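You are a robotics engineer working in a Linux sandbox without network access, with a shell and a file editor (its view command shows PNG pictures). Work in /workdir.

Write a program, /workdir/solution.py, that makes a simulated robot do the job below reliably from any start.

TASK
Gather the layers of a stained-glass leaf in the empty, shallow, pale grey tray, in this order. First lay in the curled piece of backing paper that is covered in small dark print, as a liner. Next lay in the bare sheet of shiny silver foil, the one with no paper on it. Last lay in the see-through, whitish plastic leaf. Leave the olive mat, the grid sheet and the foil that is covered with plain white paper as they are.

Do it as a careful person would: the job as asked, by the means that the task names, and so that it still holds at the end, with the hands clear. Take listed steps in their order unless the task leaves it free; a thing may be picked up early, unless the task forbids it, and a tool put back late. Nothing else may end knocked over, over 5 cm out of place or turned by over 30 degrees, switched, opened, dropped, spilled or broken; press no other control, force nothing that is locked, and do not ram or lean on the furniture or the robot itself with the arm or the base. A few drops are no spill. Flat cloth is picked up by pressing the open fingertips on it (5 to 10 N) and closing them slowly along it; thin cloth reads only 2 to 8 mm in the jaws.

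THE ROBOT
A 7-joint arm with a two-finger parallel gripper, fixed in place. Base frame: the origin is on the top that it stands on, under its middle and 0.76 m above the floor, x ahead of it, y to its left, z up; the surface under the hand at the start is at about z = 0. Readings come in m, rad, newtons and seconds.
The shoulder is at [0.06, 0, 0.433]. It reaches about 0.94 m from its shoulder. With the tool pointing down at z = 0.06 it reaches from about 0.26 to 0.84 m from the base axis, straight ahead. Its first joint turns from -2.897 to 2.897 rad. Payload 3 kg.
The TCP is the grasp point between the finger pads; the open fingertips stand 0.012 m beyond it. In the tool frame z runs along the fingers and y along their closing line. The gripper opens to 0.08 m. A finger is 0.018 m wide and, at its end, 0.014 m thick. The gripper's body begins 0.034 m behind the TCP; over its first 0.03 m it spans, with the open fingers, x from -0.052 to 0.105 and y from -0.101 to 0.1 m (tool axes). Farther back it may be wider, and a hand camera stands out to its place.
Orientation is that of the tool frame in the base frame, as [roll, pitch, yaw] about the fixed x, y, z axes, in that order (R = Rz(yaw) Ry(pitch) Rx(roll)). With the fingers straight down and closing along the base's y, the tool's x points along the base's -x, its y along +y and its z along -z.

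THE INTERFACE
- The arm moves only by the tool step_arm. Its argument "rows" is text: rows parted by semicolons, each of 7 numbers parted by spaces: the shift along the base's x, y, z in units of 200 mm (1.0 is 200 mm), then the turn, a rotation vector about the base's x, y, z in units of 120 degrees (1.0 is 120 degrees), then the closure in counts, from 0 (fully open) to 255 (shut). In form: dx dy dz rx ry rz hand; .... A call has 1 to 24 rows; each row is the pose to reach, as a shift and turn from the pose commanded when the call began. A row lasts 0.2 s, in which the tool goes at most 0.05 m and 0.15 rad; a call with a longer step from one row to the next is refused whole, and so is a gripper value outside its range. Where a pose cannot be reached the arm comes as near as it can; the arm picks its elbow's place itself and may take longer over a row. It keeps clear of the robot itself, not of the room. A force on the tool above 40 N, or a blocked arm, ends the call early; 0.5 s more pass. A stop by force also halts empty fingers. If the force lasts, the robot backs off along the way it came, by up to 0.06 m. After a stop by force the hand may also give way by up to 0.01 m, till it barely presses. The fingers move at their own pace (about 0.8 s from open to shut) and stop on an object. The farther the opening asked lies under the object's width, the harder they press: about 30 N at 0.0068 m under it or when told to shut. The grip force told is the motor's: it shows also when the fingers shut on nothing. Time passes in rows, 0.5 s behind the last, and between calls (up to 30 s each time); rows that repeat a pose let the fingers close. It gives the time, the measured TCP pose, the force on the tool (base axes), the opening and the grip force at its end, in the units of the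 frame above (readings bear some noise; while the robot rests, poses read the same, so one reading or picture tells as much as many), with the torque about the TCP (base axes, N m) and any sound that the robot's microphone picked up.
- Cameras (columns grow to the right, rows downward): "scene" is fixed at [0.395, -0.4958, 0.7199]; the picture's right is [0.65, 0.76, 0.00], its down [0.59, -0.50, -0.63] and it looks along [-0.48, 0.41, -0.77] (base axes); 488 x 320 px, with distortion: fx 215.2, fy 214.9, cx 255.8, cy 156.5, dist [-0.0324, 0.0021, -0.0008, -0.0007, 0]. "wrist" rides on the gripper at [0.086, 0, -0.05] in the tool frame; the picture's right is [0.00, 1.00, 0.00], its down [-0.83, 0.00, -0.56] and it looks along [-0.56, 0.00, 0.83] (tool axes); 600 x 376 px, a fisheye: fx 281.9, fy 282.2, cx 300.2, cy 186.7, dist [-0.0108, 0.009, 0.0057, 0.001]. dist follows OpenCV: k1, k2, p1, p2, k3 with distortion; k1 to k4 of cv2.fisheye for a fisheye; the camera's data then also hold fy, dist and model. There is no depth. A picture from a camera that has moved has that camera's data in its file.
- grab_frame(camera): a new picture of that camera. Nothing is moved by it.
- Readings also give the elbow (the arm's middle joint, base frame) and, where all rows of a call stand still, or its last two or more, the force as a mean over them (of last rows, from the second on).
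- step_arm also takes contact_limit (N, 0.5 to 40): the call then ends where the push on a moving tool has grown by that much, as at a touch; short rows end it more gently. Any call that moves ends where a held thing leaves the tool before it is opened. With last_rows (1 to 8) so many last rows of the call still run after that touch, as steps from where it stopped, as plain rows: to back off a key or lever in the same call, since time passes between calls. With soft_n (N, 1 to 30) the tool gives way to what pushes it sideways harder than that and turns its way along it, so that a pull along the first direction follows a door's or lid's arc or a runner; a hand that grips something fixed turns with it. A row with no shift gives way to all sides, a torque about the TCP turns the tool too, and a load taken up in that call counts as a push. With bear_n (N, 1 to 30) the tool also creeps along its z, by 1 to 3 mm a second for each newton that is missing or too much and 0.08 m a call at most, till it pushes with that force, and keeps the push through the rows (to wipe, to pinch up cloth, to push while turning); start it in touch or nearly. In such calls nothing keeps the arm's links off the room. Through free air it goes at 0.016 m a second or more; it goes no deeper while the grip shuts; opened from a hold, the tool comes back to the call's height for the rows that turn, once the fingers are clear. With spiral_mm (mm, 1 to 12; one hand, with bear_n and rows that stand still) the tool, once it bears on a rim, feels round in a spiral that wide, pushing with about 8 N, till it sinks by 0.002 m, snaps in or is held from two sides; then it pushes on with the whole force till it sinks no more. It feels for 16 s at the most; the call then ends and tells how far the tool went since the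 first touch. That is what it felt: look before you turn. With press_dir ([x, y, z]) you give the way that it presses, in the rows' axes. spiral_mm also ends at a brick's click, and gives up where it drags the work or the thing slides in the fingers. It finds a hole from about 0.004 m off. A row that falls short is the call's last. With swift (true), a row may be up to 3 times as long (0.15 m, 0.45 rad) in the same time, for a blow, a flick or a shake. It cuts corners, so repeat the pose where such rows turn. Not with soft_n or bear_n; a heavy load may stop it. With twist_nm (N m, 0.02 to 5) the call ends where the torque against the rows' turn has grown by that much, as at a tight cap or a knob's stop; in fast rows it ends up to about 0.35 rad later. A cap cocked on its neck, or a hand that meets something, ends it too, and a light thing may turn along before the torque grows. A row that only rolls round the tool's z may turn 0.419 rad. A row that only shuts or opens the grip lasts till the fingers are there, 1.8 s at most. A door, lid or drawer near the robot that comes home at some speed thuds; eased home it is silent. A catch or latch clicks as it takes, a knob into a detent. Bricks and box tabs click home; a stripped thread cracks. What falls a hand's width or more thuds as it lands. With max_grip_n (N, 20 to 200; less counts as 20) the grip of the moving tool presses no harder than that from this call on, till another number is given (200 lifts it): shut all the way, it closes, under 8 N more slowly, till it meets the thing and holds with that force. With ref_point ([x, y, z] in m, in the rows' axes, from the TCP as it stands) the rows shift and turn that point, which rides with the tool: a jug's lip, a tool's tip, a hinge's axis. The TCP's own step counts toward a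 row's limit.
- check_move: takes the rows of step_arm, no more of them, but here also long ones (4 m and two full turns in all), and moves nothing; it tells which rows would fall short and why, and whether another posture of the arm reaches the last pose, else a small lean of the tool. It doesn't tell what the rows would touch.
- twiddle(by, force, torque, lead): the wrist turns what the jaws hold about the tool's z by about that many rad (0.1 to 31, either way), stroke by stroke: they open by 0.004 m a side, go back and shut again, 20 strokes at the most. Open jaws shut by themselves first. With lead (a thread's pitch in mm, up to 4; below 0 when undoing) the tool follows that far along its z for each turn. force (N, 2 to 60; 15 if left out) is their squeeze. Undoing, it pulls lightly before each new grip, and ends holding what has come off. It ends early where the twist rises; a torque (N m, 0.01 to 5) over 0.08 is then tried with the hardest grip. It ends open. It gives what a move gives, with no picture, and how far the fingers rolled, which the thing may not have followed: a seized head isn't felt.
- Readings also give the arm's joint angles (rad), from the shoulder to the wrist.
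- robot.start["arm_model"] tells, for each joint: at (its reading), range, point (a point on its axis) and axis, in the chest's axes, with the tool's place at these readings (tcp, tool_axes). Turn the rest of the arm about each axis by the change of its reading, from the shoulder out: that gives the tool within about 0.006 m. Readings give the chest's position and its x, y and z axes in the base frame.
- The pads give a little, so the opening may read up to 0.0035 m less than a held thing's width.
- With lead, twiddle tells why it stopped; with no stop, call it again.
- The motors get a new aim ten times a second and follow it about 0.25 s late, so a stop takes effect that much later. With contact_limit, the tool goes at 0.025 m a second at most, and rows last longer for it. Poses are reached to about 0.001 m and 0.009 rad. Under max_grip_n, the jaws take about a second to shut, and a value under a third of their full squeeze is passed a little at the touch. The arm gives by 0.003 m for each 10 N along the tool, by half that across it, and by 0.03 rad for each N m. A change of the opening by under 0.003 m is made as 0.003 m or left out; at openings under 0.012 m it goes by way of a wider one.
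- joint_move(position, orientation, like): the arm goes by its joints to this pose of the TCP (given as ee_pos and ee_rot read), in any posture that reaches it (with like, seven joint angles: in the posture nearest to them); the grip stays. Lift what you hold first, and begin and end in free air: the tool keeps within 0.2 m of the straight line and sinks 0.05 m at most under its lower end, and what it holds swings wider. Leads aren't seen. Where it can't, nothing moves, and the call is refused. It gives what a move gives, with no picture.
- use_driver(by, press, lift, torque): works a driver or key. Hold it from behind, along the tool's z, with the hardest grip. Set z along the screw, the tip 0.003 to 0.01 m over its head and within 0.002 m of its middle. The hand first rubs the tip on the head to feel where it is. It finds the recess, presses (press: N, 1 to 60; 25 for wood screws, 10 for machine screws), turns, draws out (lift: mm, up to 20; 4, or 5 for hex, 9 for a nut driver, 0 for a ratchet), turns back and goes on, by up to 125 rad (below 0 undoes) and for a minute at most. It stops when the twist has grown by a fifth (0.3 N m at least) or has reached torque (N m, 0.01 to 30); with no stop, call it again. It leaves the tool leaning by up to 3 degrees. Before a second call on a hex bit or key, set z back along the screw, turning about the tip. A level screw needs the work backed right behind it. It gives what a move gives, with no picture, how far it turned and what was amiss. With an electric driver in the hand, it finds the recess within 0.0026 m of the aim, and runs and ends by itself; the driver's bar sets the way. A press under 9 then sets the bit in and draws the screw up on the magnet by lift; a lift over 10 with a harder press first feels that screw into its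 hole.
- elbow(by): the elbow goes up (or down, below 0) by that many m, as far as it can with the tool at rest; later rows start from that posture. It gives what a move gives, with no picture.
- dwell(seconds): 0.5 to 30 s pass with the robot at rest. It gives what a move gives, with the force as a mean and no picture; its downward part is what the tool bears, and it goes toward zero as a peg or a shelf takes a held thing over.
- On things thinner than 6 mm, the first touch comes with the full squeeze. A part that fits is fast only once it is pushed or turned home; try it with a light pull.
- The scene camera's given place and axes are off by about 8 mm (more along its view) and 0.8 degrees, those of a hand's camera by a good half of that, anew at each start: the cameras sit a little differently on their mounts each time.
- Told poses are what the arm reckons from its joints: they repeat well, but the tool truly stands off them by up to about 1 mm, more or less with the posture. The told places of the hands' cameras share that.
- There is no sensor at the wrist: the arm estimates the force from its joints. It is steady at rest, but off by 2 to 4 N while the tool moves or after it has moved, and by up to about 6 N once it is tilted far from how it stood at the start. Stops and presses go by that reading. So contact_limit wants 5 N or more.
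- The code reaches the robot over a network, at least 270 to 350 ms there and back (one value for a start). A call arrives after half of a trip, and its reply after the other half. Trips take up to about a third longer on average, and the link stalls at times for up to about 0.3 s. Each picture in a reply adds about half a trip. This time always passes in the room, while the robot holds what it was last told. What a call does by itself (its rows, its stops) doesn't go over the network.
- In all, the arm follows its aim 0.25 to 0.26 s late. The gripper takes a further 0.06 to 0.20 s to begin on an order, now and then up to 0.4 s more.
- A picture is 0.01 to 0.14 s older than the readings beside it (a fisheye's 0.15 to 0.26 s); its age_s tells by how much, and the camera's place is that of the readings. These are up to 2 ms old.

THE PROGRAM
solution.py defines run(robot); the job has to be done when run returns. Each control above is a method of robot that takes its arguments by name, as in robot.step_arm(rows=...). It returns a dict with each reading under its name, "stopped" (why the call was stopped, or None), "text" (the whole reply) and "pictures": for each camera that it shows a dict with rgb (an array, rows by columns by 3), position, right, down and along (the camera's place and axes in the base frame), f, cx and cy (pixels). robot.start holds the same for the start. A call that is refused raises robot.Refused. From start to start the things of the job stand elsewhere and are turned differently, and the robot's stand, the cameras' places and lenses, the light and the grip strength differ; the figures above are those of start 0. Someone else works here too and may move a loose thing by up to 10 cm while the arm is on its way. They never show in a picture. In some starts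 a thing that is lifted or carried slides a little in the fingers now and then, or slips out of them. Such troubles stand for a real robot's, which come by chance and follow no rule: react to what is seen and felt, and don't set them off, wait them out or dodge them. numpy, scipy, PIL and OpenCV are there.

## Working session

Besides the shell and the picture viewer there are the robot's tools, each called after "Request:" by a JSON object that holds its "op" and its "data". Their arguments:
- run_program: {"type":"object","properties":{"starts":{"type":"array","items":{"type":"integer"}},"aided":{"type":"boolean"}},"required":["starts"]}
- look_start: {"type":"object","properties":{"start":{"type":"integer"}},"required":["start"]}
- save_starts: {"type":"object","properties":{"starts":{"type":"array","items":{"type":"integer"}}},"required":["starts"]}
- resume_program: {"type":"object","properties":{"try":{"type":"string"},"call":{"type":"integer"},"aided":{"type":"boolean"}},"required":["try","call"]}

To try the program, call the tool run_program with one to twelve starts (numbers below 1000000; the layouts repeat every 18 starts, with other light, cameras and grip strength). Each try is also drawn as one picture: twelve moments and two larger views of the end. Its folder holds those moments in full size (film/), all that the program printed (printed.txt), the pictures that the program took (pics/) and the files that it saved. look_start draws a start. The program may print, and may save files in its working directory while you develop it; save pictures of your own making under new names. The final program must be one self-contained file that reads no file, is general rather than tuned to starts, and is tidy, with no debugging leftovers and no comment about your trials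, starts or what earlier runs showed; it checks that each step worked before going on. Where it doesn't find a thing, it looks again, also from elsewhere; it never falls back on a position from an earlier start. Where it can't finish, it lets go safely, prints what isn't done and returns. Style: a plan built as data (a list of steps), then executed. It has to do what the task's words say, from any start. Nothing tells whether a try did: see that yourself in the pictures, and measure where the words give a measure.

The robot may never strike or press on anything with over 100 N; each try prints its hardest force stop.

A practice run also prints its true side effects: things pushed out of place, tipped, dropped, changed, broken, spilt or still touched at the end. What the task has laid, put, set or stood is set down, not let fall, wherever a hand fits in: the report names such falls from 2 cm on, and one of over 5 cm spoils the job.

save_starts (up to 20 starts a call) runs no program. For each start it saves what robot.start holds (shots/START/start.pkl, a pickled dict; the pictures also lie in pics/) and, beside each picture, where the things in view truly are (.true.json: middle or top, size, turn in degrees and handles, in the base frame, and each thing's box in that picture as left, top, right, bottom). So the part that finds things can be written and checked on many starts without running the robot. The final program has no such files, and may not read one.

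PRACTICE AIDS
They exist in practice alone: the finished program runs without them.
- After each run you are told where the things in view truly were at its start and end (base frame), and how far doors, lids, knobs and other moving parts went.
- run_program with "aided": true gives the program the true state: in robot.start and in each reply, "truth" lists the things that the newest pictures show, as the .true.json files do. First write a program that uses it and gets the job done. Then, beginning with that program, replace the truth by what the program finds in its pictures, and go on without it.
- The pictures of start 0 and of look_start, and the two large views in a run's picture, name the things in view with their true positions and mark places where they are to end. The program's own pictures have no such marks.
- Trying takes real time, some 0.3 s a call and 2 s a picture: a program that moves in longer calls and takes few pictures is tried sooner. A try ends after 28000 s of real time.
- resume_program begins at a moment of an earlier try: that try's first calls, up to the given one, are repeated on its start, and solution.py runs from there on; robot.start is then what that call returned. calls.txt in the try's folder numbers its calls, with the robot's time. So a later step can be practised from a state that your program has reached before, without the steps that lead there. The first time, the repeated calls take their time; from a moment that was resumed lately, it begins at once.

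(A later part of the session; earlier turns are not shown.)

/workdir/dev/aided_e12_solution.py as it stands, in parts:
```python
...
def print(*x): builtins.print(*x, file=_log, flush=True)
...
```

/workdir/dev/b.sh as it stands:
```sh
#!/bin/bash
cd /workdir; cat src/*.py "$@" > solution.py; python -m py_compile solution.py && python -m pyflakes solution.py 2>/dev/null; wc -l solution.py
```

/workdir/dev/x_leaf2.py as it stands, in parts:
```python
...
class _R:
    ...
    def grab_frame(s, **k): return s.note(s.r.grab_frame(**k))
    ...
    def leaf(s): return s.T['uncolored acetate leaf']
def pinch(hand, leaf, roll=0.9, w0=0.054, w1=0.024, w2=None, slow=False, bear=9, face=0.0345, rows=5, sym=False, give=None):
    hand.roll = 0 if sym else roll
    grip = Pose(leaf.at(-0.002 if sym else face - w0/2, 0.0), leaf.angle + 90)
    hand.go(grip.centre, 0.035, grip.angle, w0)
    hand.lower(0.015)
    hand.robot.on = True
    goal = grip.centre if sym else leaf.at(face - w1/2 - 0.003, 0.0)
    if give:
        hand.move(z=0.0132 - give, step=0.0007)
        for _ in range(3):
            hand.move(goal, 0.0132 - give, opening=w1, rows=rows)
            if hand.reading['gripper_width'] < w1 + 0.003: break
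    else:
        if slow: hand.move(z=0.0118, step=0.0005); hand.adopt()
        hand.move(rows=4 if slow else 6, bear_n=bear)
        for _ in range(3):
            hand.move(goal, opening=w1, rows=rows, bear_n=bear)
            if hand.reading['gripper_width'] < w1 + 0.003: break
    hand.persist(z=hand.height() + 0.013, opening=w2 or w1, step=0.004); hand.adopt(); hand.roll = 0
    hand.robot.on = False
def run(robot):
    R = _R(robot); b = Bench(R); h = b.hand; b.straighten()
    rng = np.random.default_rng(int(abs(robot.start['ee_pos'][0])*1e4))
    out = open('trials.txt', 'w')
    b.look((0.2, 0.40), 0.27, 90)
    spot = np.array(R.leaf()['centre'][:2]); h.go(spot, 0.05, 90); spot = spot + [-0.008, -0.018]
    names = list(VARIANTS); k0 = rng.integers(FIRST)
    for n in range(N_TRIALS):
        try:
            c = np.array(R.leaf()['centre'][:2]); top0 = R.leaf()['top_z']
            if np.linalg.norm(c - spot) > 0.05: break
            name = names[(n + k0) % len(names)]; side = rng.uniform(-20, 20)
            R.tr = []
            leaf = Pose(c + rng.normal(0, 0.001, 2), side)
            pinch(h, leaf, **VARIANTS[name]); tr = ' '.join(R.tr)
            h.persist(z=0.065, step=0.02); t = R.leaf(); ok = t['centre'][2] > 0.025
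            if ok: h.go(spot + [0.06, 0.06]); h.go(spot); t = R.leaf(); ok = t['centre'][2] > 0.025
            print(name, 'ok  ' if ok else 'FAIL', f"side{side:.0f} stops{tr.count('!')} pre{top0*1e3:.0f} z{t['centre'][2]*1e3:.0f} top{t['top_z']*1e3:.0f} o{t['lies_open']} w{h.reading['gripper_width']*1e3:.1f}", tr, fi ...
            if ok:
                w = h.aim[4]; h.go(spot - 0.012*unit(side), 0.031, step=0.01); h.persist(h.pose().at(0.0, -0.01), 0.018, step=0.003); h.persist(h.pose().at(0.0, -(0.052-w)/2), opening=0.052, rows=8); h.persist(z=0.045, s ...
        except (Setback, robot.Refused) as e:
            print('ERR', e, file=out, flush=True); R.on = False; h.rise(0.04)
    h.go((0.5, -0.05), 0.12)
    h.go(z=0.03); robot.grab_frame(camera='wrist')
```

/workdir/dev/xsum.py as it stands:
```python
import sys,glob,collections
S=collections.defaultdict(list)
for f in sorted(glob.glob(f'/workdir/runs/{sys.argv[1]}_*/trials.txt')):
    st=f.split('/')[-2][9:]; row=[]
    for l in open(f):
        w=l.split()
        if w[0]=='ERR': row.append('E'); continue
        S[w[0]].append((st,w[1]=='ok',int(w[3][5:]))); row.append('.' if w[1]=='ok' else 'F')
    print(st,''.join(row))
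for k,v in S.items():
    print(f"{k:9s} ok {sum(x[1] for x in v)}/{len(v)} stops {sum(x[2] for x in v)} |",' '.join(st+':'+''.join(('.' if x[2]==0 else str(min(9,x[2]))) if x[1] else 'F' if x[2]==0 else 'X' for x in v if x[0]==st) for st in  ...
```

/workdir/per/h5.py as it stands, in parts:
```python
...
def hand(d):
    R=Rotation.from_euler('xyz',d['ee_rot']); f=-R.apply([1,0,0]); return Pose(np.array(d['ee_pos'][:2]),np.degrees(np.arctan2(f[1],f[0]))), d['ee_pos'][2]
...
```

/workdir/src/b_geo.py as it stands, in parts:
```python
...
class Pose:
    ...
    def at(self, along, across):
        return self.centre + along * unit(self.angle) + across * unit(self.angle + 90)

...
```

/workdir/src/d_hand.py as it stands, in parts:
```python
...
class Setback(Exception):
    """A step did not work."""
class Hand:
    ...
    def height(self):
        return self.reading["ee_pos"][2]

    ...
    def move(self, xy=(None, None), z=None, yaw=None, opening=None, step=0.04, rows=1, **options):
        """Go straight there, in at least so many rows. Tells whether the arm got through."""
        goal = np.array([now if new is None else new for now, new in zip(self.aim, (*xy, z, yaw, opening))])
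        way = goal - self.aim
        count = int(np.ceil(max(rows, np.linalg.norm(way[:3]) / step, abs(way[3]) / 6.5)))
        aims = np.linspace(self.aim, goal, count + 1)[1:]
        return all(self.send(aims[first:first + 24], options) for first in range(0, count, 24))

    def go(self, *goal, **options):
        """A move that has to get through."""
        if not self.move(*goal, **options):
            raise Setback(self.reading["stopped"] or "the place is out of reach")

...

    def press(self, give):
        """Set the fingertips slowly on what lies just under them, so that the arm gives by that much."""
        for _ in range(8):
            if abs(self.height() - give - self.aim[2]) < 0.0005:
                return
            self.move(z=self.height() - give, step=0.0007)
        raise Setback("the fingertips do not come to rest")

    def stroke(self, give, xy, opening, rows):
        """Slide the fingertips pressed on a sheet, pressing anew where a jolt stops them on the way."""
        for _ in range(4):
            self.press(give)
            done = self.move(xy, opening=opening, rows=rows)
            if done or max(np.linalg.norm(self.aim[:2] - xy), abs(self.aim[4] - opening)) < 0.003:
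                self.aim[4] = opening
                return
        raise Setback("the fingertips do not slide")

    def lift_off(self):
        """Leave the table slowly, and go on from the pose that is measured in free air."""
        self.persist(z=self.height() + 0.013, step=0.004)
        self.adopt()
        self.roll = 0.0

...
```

```bash
cd /workdir; (head -3 runs/051_start235/trials.txt; tail -n +4 runs/051_start235/trials.txt | sort -k1,1 -k4,4n -k3,3n)
```

```text
same 15 0.054 0.9 0 0 14.9 13.3 1.0 0.0 0.0
same 15 0.054 0.9 0 0 13.1 12.8 1.0 0.0 0.0
same 15 0.054 0.9 0 0 12.6 13.3 1.0 0.0 0.0
bare 3 0.048 0.3 0 0 19.7 12.4 0.0 0.0 0.0
bare 12 0.06 0.9 3 0 15.0 12.8 0.3 0.0 0.0
bare 9 0.06 1.5 3 0 14.8 13.5 0.8 0.0 0.0
var 11 0.042 0.3 0 7 1.0 13.2 0.7 -1.2 -0.8
var 18 0.042 0.3 0 8 1.1 13.2 0.8 -1.3 -0.6
var -5 0.048 0.3 3 6 0.3 13.6 0.6 -2.0 -0.2
var -9 0.048 0.3 3 8 2.1 14.1 0.7 -2.0 -0.3
var 13 0.048 0.3 0 7 1.5 14.8 0.9 -2.0 0.4
var 17 0.048 0.3 3 8 3.6 13.7 0.7 -1.6 -1.6
var 4 0.048 0.3 0 10 1.5 13.9 0.7 -1.0 0.1
var -5 0.06 0.3 3 7 2.8 14.6 0.5 -0.9 -1.1
var 1 0.06 0.3 0 6 4.2 13.3 0.7 -2.0 0.0
var 16 0.06 0.3 0 8 1.1 14.1 0.9 -2.2 -0.4
var 13 0.042 0.9 0 0 16.3 13.0 1.1 0.2 1.0
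var -8 0.048 0.9 0 7 0.7 14.2 1.0 -1.0 -0.1
var 11 0.048 0.9 3 8 2.6 13.5 0.8 -0.2 -1.0
var -6 0.054 0.9 3 0 16.9 13.4 0.9 -0.1 1.0
var 1 0.054 0.9 0 9 0.2 13.5 0.8 -1.0 0.0
var 10 0.054 0.9 3 0 19.0 13.2 0.8 0.0 0.0
var 12 0.054 0.9 0 8 -0.2 13.9 1.0 -1.0 0.2
var 3 0.054 0.9 3 0 15.1 13.2 0.8 0.0 0.0
var -10 0.06 0.9 3 0 16.0 13.1 0.7 -0.2 1.0
var -12 0.042 1.5 3 0 15.9 13.0 0.8 0.0 0.0
var 0 0.048 1.5 0 0 11.9 13.1 1.0 0.0 0.0
var 20 0.048 1.5 3 0 15.0 13.3 1.0 0.0 0.0
var 3 0.06 1.5 0 0 13.4 13.1 0.9 0.0 0.0
var 8 0.06 1.5 0 0 15.5 13.1 1.0 0.0 0.0
```

```bash
cd /workdir; python3 - <<'EOF'
p='src/d_hand.py'; s=open(p).read()
a=s.index('    def press('); b=s.index('    def lift_off(')
s=s[:a]+'''    def press(self, give):
        """Set the fingertips slowly on what lies just under them. Tells whether the arm gives by that much."""
        for _ in range(6):
            if abs(self.height() - give - self.aim[2]) < 0.0005:
                return True
            if not self.move(z=self.height() - give, step=0.0007):
                break
        return False

    def stroke(self, give, xy, opening, rows, ease=0.0):
        """Slide the fingertips pressed on a sheet, easing the press by a share on the way.

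        Where a jolt stops the arm short of the goal, it goes on with a lighter press.
        """
        for lighter in give * 0.8 ** np.arange(5):
            done = self.press(lighter) and self.move(xy, self.aim[2] + lighter * ease, opening=opening, rows=rows)
            if done or max(np.linalg.norm(self.aim[:2] - xy), abs(self.aim[4] - opening)) < 0.003:
                self.aim[4] = opening
                return
        raise Setback("the fingertips do not slide")

'''+s[b:]
open(p,'w').write(s)
s=open('/workdir/dev/x_leaf2.py').read()
a=s.index('def pinch('); b=s.index('def run(')
s=s[:a]+'''def pinch(hand, leaf, roll, give, ease, part=False):
    hand.roll = roll
    hand.go(leaf.at(0.0075, 0), 0.03, leaf.angle + 90, 0.054); hand.move(z=0.015, step=0.005)
    hand.robot.on = True
    if part:
        hand.stroke(give, leaf.at(0.0075 + 0.015/4, 0), 0.045, 2, ease/4)
        top = hand.robot.leaf()['top_z']; hand.robot.on = False
        hand.move(z=0.0145, step=0.003); hand.move(leaf.at(0.0075, 0), 0.022, opening=0.054, rows=3)
        return top
    hand.stroke(give, leaf.at(0.0225, 0), 0.018, 6, ease)
    hand.lift_off(); hand.robot.on = False
'''+s[b:]
s=s.replace("side = rng.uniform(-20, 20)","side = rng.uniform(12, 35)")
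s=s.replace("            pinch(h, leaf, **VARIANTS[name]); tr","""            if n < N_PART:
                top = pinch(h, leaf, part=True, **VARIANTS[name]); tr = ' '.join(R.tr)
                print('p_'+name, 'ok  ' if top > top0 + 0.003 else 'FAIL', f"side{side:.0f} stops{tr.count('!')} pre{top0*1e3:.0f} top{top*1e3:.0f}", tr, file=out, flush=True); continue
            pinch(h, leaf, **VARIANTS[name]); tr""")
s=s.replace("    h.go((0.5, -0.05), 0.12)\n    h.go(z=0.03); robot.grab_frame(camera='wrist')\n","")
open('/workdir/dev/x_leaf3.py','w').write(s)
EOF
cat > dev/xv3.py <<'EOF'
N_TRIALS = 32; N_PART = 20; FIRST = 4
VARIANTS = dict(
  B=dict(roll=1.3, give=0.0035, ease=0.7),
  D=dict(roll=1.6, give=0.004, ease=0.6),
  E=dict(roll=1.1, give=0.0028, ease=0.6),
  A=dict(roll=0.9, give=0.004, ease=0.0),
)
EOF
dev/b.sh dev/x_leaf3.py dev/xv3.py
```

```text
1037 solution.py
```

Request:
{"op": "run_program", "data": {"starts": [235,215,212,202], "aided": true}}

```text
start 235: the program ran to its end; ended at 542 s after 337 calls; force stops 2, the hardest at 40 N; side effects: none; picture: runs/052_start235/film.png
truly, at the start (base frame, m): printed backing paper middle [0.298, 0.115, 0.004], its own corners [[0.289, 0.068, 0.01], [0.357, 0.069, 0.001], [0.356, 0.163, 0.0], [0.287, 0.162, 0.01]], 77% lying open; marker tray middle [0.2, 0.505, 0.011], turned 94.0 degrees; flat foil piece middle [0.58, 0.05, 0.0], its own corners [[0.514, -0.005, 0.0], [0.653, 0.005, 0.0], [0.646, 0.105, 0.0], [0.507, 0.095, 0.0]], 100% lying open; uncolored acetate leaf middle [0.135, 0.352, 0.0], its own corners [[0.101, 0.343, 0.0], [0.145, 0.317, 0.0], [0.164, 0.36, 0.0], [0.127, 0.386, 0.0]], 100% lying open; embossing folder cover middle [-0.3, 0.372, 0.049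], turned to -0.0 degrees (shut 0.0, open 99.0); press bed middle [-0.3, 0.375, 0.04], slid to 0.0 (shut 0.0, open 0.23); glue stick middle [-0.12, 0.56, 0.049], turned 0.0 degrees; glue bottle middle [-0.05, 0.55, 0.088], turned 0.0 degrees; tape dispenser middle [-0.27, 0.545, 0.036], turned 0.0 degrees; pencil middle [-0.07, 0.35, 0.004], turned 80.0 degrees; press roller middle [-0.415, 0.375, 0.071], turned to 0.0 degrees (shut 0.0, open 360.0); eraser middle [-0.12, 0.235, 0.006], turned 15.0 degrees; embossing press middle [-0.415, 0.375, 0.059], turned 0.0 degrees; press crank middle [-0.415, 0.249, 0.103], turned to 0.0 degrees (shut 0.0, open 360.0); pen pot middle [0.05, 0.535, 0.049], turned 0.0 degrees; stapler arm middle [-0.479, 0.55, 0.041], turned to -0.0 degrees (shut 0.0, open 9.0)
truly, at the end (base frame, m): printed backing paper middle [0.298, 0.115, 0.004], its own corners [[0.289, 0.068, 0.01], [0.357, 0.069, 0.001], [0.356, 0.163, 0.0], [0.287, 0.162, 0.01]], 77% lying open; marker tray middle [0.2, 0.505, 0.011], turned 94.0 degrees; flat foil piece middle [0.58, 0.05, 0.0], its own corners [[0.514, -0.005, 0.0], [0.653, 0.005, 0.0], [0.646, 0.105, 0.0], [0.507, 0.095, 0.0]], 100% lying open; uncolored acetate leaf middle [0.124, 0.333, 0.009], its own corners [[0.095, 0.333, 0.001], [0.132, 0.3, 0.012], [0.14, 0.332, 0.002], [0.119, 0.364, 0.013]], 85% lying open; bone folder middle [0.263, 0.34, 0.003], turned 8.0 degrees; grid paper sheet middle [0.198, 0.15, 0.0], its own corners [[-0.018, 0.01, 0.0], [0.414, 0.01, 0.0], [0.414, 0.29, 0.0], [-0.018, 0.29, 0.0]], 100% lying open; white backing paper middle [0.191, 0.145, 0.003], its own corners [[0.13, 0.084, 0.001], [0.221, 0.13, 0.018], [0.257, 0.205, 0.007], [0.11, 0.172, 0.001]], 95%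 lying open; crinkled foil piece middle [0.186, 0.134, 0.002], its own corners [[0.131, 0.073, 0.0], [0.243, 0.1, 0.004], [0.239, 0.194, 0.004], [0.115, 0.166, 0.001]], 100% lying open; pen pot middle [0.05, 0.535, 0.049], turned 0.0 degrees; pencil middle [-0.07, 0.35, 0.004], turned 80.0 degrees; silicone mat middle [0.233, 0.117, 0.001], its own corners [[0.184, 0.024, 0.001], [0.326, 0.068, 0.001], [0.283, 0.21, 0.001], [0.14, 0.166, 0.001]], 100% lying open; marker middle [0.384, 0.224, 0.008], turned 5.0 degrees; marker middle [0.413, 0.258, 0.008], turned 176.0 degrees; eraser middle [-0.12, 0.235, 0.006], turned 15.0 degrees; glue bottle middle [-0.05, 0.55, 0.088], turned 0.0 degrees; brush tip cap middle [0.377, 0.179, 0.008], turned -23.0 degrees
truly, parts that move: embossing folder cover turns from 0 (shut) to 99 (open) degrees: -0 at the start, -0 to -0 on the way, -0 at the end; press bed slides from 0 (shut) to 230 (open) mm: 0 at the start, 0 to 0 on the way, 0 at the end; press roller turns from 0 (shut) to 360 (open) degrees: 0 at the start, 0 to 0 on the way, 0 at the end; press crank turns from 0 (shut) to 360 (open) degrees: 0 at the start, 0 to 0 on the way, 0 at the end; stapler arm turns from 0 (shut) to 9 (open) degrees: -0 at the start, -0 to -0 on the way, -0 at the end; alcohol spray bottle trigger turns from 0 (shut) to 20 (open) degrees: -0 at the start, -0 to -0 on the way, -0 at the end

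start 215: the program ran to its end; ended at 495 s after 310 calls; force stops 3, the hardest at 40 N; side effects: none; picture: runs/052_start215/film.png
truly, at the start (base frame, m): printed backing paper middle [0.298, 0.115, 0.004], its own corners [[0.289, 0.068, 0.01], [0.357, 0.069, 0.001], [0.356, 0.163, 0.0], [0.287, 0.162, 0.01]], 77% lying open; marker tray middle [0.243, 0.524, 0.011], turned -89.0 degrees; flat foil piece middle [0.58, 0.05, 0.0], its own corners [[0.514, -0.005, 0.0], [0.653, 0.005, 0.0], [0.646, 0.105, 0.0], [0.507, 0.095, 0.0]], 100% lying open; uncolored acetate leaf middle [0.135, 0.352, 0.0], its own corners [[0.101, 0.343, 0.0], [0.145, 0.317, 0.0], [0.164, 0.36, 0.0], [0.127, 0.386, 0.0]], 100% lying open; glue stick middle [-0.12, 0.56, 0.049], turned 0.0 degrees; glue bottle middle [-0.05, 0.55, 0.088], turned 0.0 degrees; tape dispenser middle [-0.27, 0.545, 0.036], turned 0.0 degrees; embossing folder cover middle [-0.3, 0.372, 0.049], turned to -0.0 degrees (shut 0.0, open 99.0); press bed middle [-0.3, 0.375, 0.04], slid to 0.0 (shut 0.0, open 0.23); pen pot middle [0.05, 0.535, 0.049], turned 0.0 degrees; pencil middle [-0.07, 0.35, 0.004], turned 80.0 degrees; eraser middle [-0.12, 0.235, 0.006], turned 15.0 degrees; embossing press middle [-0.415, 0.375, 0.059], turned 0.0 degrees; press crank middle [-0.415, 0.249, 0.103], turned to 0.0 degrees (shut 0.0, open 360.0)
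truly, at the end (base frame, m): printed backing paper middle [0.298, 0.115, 0.004], its own corners [[0.289, 0.068, 0.01], [0.357, 0.069, 0.001], [0.356, 0.163, 0.0], [0.287, 0.162, 0.01]], 77% lying open; marker tray middle [0.243, 0.524, 0.011], turned -89.0 degrees; flat foil piece middle [0.58, 0.05, 0.0], its own corners [[0.514, -0.005, 0.0], [0.653, 0.005, 0.0], [0.646, 0.105, 0.0], [0.507, 0.095, 0.0]], 100% lying open; uncolored acetate leaf middle [0.125, 0.333, 0.01], its own corners [[0.096, 0.323, 0.0], [0.138, 0.302, 0.017], [0.141, 0.34, 0.0], [0.115, 0.365, 0.015]], 92% lying open; bone folder middle [0.263, 0.34, 0.003], turned 8.0 degrees; grid paper sheet middle [0.198, 0.15, 0.0], its own corners [[-0.018, 0.01, 0.0], [0.414, 0.01, 0.0], [0.414, 0.29, 0.0], [-0.018, 0.29, 0.0]], 100% lying open; white backing paper middle [0.191, 0.145, 0.003], its own corners [[0.13, 0.084, 0.001], [0.221, 0.13, 0.018], [0.257, 0.205, 0.007], [0.11, 0.172, 0.001]], 95% lying open; crinkled foil piece middle [0.186, 0.134, 0.002], its own corners [[0.131, 0.073, 0.0], [0.243, 0.1, 0.004], [0.239, 0.194, 0.004], [0.115, 0.166, 0.001]], 100% lying open; pen pot middle [0.05, 0.535, 0.049], turned 0.0 degrees; pencil middle [-0.07, 0.35, 0.004], turned 80.0 degrees; silicone mat middle [0.233, 0.117, 0.001], its own corners [[0.184, 0.024, 0.001], [0.326, 0.068, 0.001], [0.283, 0.21, 0.001], [0.14, 0.166, 0.001]], 100% lying open; marker middle [0.384, 0.224, 0.008], turned 5.0 degrees; eraser middle [-0.12, 0.235, 0.006], turned 15.0 degrees; marker middle [0.413, 0.258, 0.008], turned 176.0 degrees; glue bottle middle [-0.05, 0.55, 0.088], turned 0.0 degrees; brush tip cap middle [0.377, 0.179, 0.008], turned -23.0 degrees
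truly, parts that move: embossing folder cover turns from 0 (shut) to 99 (open) degrees: -0 at the start, -0 to -0 on the way, -0 at the end; press bed slides from 0 (shut) to 230 (open) mm: 0 at the start, 0 to 0 on the way, 0 at the end; press crank turns from 0 (shut) to 360 (open) degrees: 0 at the start, 0 to 0 on the way, 0 at the end; alcohol spray bottle trigger turns from 0 (shut) to 20 (open) degrees: -0 at the start, -0 to -0 on the way, -0 at the end

start 212: the program ran to its end; ended at 504 s after 303 calls; force stops 2, the hardest at 40 N; side effects: none; picture: runs/052_start212/film.png
truly, at the start (base frame, m): printed backing paper middle [0.298, 0.115, 0.004], its own corners [[0.289, 0.068, 0.01], [0.357, 0.069, 0.001], [0.356, 0.163, 0.0], [0.287, 0.162, 0.01]], 77% lying open; marker tray middle [0.237, 0.502, 0.011], turned -101.0 degrees; flat foil piece middle [0.58, 0.05, 0.0], its own corners [[0.514, -0.005, 0.0], [0.653, 0.005, 0.0], [0.646, 0.105, 0.0], [0.507, 0.095, 0.0]], 100% lying open; uncolored acetate leaf middle [0.135, 0.352, 0.0], its own corners [[0.101, 0.343, 0.0], [0.145, 0.317, 0.0], [0.164, 0.36, 0.0], [0.127, 0.386, 0.0]], 100% lying open; pen pot middle [0.05, 0.535, 0.049], turned 0.0 degrees; bone folder middle [0.263, 0.34, 0.003], turned 8.0 degrees; glue bottle middle [-0.05, 0.55, 0.088], turned 0.0 degrees; lid middle [0.39, 0.54, 0.066], turned 0.0 degrees; pencil middle [-0.07, 0.35, 0.004], turned 80.0 degrees; bead jar middle [0.39, 0.54, 0.034], turned 0.0 degrees; fine tip cap middle [0.397, 0.3, 0.008], turned 28.0 degrees; grid paper sheet middle [0.198, 0.15, 0.0], its own corners [[-0.018, 0.01, 0.0], [0.414, 0.01, 0.0], [0.414, 0.29, 0.0], [-0.018, 0.29, 0.0]], 100% lying open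; white backing paper middle [0.191, 0.145, 0.003], its own corners [[0.13, 0.084, 0.001], [0.221, 0.13, 0.018], [0.257, 0.205, 0.007], [0.11, 0.172, 0.001]], 95% lying open; alcohol spray bottle trigger middle [0.469, 0.54, 0.18], turned to -0.0 degrees (shut 0.0, open 20.0); fine tip cap middle [0.419, 0.335, 0.007], turned 176.0 degrees; crinkled foil piece middle [0.186, 0.134, 0.002], its own corners [[0.131, 0.073, 0.0], [0.243, 0.1, 0.004], [0.239, 0.194, 0.004], [0.115, 0.166, 0.001]], 100% lying open
truly, at the end (base frame, m): printed backing paper middle [0.298, 0.115, 0.004], its own corners [[0.289, 0.068, 0.01], [0.357, 0.069, 0.001], [0.356, 0.163, 0.0], [0.287, 0.162, 0.01]], 77% lying open; marker tray middle [0.237, 0.502, 0.011], turned -101.0 degrees; flat foil piece middle [0.58, 0.05, 0.0], its own corners [[0.514, -0.005, 0.0], [0.653, 0.005, 0.0], [0.646, 0.105, 0.0], [0.507, 0.095, 0.0]], 100% lying open; uncolored acetate leaf middle [0.123, 0.334, 0.01], its own corners [[0.093, 0.336, 0.002], [0.128, 0.301, 0.009], [0.143, 0.333, 0.002], [0.118, 0.364, 0.015]], 87% lying open; bone folder middle [0.266, 0.339, 0.003], turned 10.0 degrees; grid paper sheet middle [0.198, 0.15, 0.0], its own corners [[-0.018, 0.01, 0.0], [0.414, 0.01, 0.0], [0.414, 0.29, 0.0], [-0.018, 0.29, 0.0]], 100% lying open; white backing paper middle [0.191, 0.145, 0.003], its own corners [[0.13, 0.084, 0.001], [0.221, 0.13, 0.018], [0.257, 0.205, 0.007], [0.11, 0.172, 0.001]], 95% lying open; crinkled foil piece middle [0.186, 0.134, 0.002], its own corners [[0.131, 0.073, 0.0], [0.243, 0.1, 0.004], [0.239, 0.194, 0.004], [0.115, 0.166, 0.001]], 100% lying open; pen pot middle [0.05, 0.535, 0.049], turned 0.0 degrees; pencil middle [-0.07, 0.35, 0.004], turned 80.0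 degrees; silicone mat middle [0.233, 0.117, 0.001], its own corners [[0.184, 0.024, 0.001], [0.326, 0.068, 0.001], [0.283, 0.21, 0.001], [0.14, 0.166, 0.001]], 100% lying open; fine tip cap middle [0.397, 0.3, 0.008], turned 28.0 degrees; marker middle [0.384, 0.224, 0.008], turned 5.0 degrees; eraser middle [-0.12, 0.235, 0.006], turned 15.0 degrees; glue bottle middle [-0.05, 0.55, 0.088], turned 0.0 degrees; marker middle [0.413, 0.258, 0.008], turned 176.0 degrees
truly, parts that move: alcohol spray bottle trigger turns from 0 (shut) to 20 (open) degrees: -0 at the start, -0 to -0 on the way, -0 at the end

start 202: the program ran to its end; ended at 474 s after 305 calls; force stops 0; side effects: none; picture: runs/052_start202/film.png
truly, at the start (base frame, m): printed backing paper middle [0.248, 0.165, 0.004], its own corners [[0.239, 0.118, 0.01], [0.307, 0.119, 0.001], [0.306, 0.213, 0.0], [0.237, 0.212, 0.01]], 77% lying open; marker tray middle [0.195, 0.565, 0.011], turned 175.0 degrees; flat foil piece middle [0.53, 0.1, 0.0], its own corners [[0.464, 0.045, 0.0], [0.603, 0.055, 0.0], [0.596, 0.155, 0.0], [0.457, 0.145, 0.0]], 100% lying open; uncolored acetate leaf middle [0.085, 0.402, 0.0], its own corners [[0.051, 0.393, 0.0], [0.095, 0.367, 0.0], [0.114, 0.41, 0.0], [0.077, 0.436, 0.0]], 100% lying open; alcohol spray bottle trigger middle [0.419, 0.59, 0.18], turned to -0.0 degrees (shut 0.0, open 20.0); lid middle [0.34, 0.59, 0.066], turned 0.0 degrees; bone folder middle [0.213, 0.39, 0.003], turned 8.0 degrees; fine tip cap middle [0.347, 0.35, 0.008], turned 28.0 degrees; fine tip cap middle [0.369, 0.385, 0.007], turned 176.0 degrees; fine tip cap middle [0.387, 0.386, 0.007], turned 9.0 degrees; marker middle [0.363, 0.308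, 0.008], turned 176.0 degrees; marker middle [0.334, 0.274, 0.008], turned 5.0 degrees; bead jar middle [0.34, 0.59, 0.034], turned 0.0 degrees; marker middle [0.399, 0.31, 0.007], turned 9.0 degrees; alcohol spray bottle middle [0.45, 0.59, 0.112], turned 0.0 degrees; fine tip cap middle [0.42, 0.338, 0.007], turned -176.0 degrees
truly, at the end (base frame, m): printed backing paper middle [0.248, 0.165, 0.004], its own corners [[0.239, 0.118, 0.01], [0.307, 0.119, 0.001], [0.306, 0.213, 0.0], [0.237, 0.212, 0.01]], 77% lying open; marker tray middle [0.195, 0.565, 0.011], turned 175.0 degrees; flat foil piece middle [0.53, 0.1, 0.0], its own corners [[0.464, 0.045, 0.0], [0.603, 0.055, 0.0], [0.596, 0.155, 0.0], [0.457, 0.145, 0.0]], 100% lying open; uncolored acetate leaf middle [0.073, 0.386, 0.009], its own corners [[0.046, 0.373, 0.001], [0.092, 0.357, 0.01], [0.089, 0.394, 0.0], [0.059, 0.417, 0.01]], 95% lying open; bone folder middle [0.213, 0.39, 0.003], turned 8.0 degrees; grid paper sheet middle [0.148, 0.2, 0.0], its own corners [[-0.068, 0.06, 0.0], [0.364, 0.06, 0.0], [0.364, 0.34, 0.0], [-0.068, 0.34, 0.0]], 100% lying open; white backing paper middle [0.141, 0.195, 0.003], its own corners [[0.08, 0.134, 0.001], [0.171, 0.18, 0.018], [0.207, 0.255, 0.007], [0.06, 0.222, 0.001]], 95% lying open; pen pot middle [0.0, 0.585, 0.049], turned 0.0 degrees; pencil middle [-0.12, 0.4, 0.004], turned 80.0 degrees; crinkled foil piece middle [0.136, 0.184, 0.002], its own corners [[0.081, 0.123, 0.0], [0.193, 0.15, 0.004], [0.189, 0.244, 0.004], [0.065, 0.216, 0.001]], 100% lying open; silicone mat middle [0.183, 0.167, 0.001], its own corners [[0.134, 0.074, 0.001], [0.276, 0.118, 0.001], [0.233, 0.26, 0.001], [0.09, 0.216, 0.001]], 100% lying open; marker middle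 [0.334, 0.274, 0.008], turned 5.0 degrees; glue bottle middle [-0.1, 0.6, 0.088], turned 0.0 degrees; eraser middle [-0.17, 0.285, 0.006], turned 15.0 degrees; marker middle [0.363, 0.308, 0.008], turned 176.0 degrees; brush tip cap middle [0.327, 0.229, 0.008], turned -23.0 degrees
truly, parts that move: alcohol spray bottle trigger turns from 0 (shut) to 20 (open) degrees: -0 at the start, -0 to -0 on the way, -0 at the end
```

```bash
cd /workdir; python3 dev/xsum.py 052; cat dev/xv3.py; ls runs | tail -8
```

```text
202 ..F...F.......F.................
212 .F...F...FF..F...FF.............
215 ...F...FF..FF..F................
235 ..F......FFFEFFFEFFFF...........
p_A       ok 17/20 stops 1 | 202:..... 212:..... 215:....1 235:..FFF
p_B       ok 11/20 stops 0 | 202:..... 212:FFFFF 215:..... 235:F.FFF
p_D       ok 8/20 stops 0 | 202:FF.F. 212:..F.F 215:FFFF. 235:..FFF
p_E       ok 16/18 stops 0 | 202:..... 212:..... 215:..FF. 235:...
A         ok 12/12 stops 6 | 202:... 212:.11 215:11. 235:..2
B         ok 12/12 stops 0 | 202:... 212:... 215:... 235:...
D         ok 12/12 stops 0 | 202:... 212:... 215:... 235:...
E         ok 11/12 stops 0 | 202:... 212:... 215:... 235:F..
N_TRIALS = 32; N_PART = 20; FIRST = 4
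VARIANTS = dict(
  B=dict(roll=1.3, give=0.0035, ease=0.7),
  D=dict(roll=1.6, give=0.004, ease=0.6),
  E=dict(roll=1.1, give=0.0028, ease=0.6),
  A=dict(roll=0.9, give=0.004, ease=0.0),
)
050_start235
050_start237
050_start478
051_start235
052_start202
052_start212
052_start215
052_start235
```

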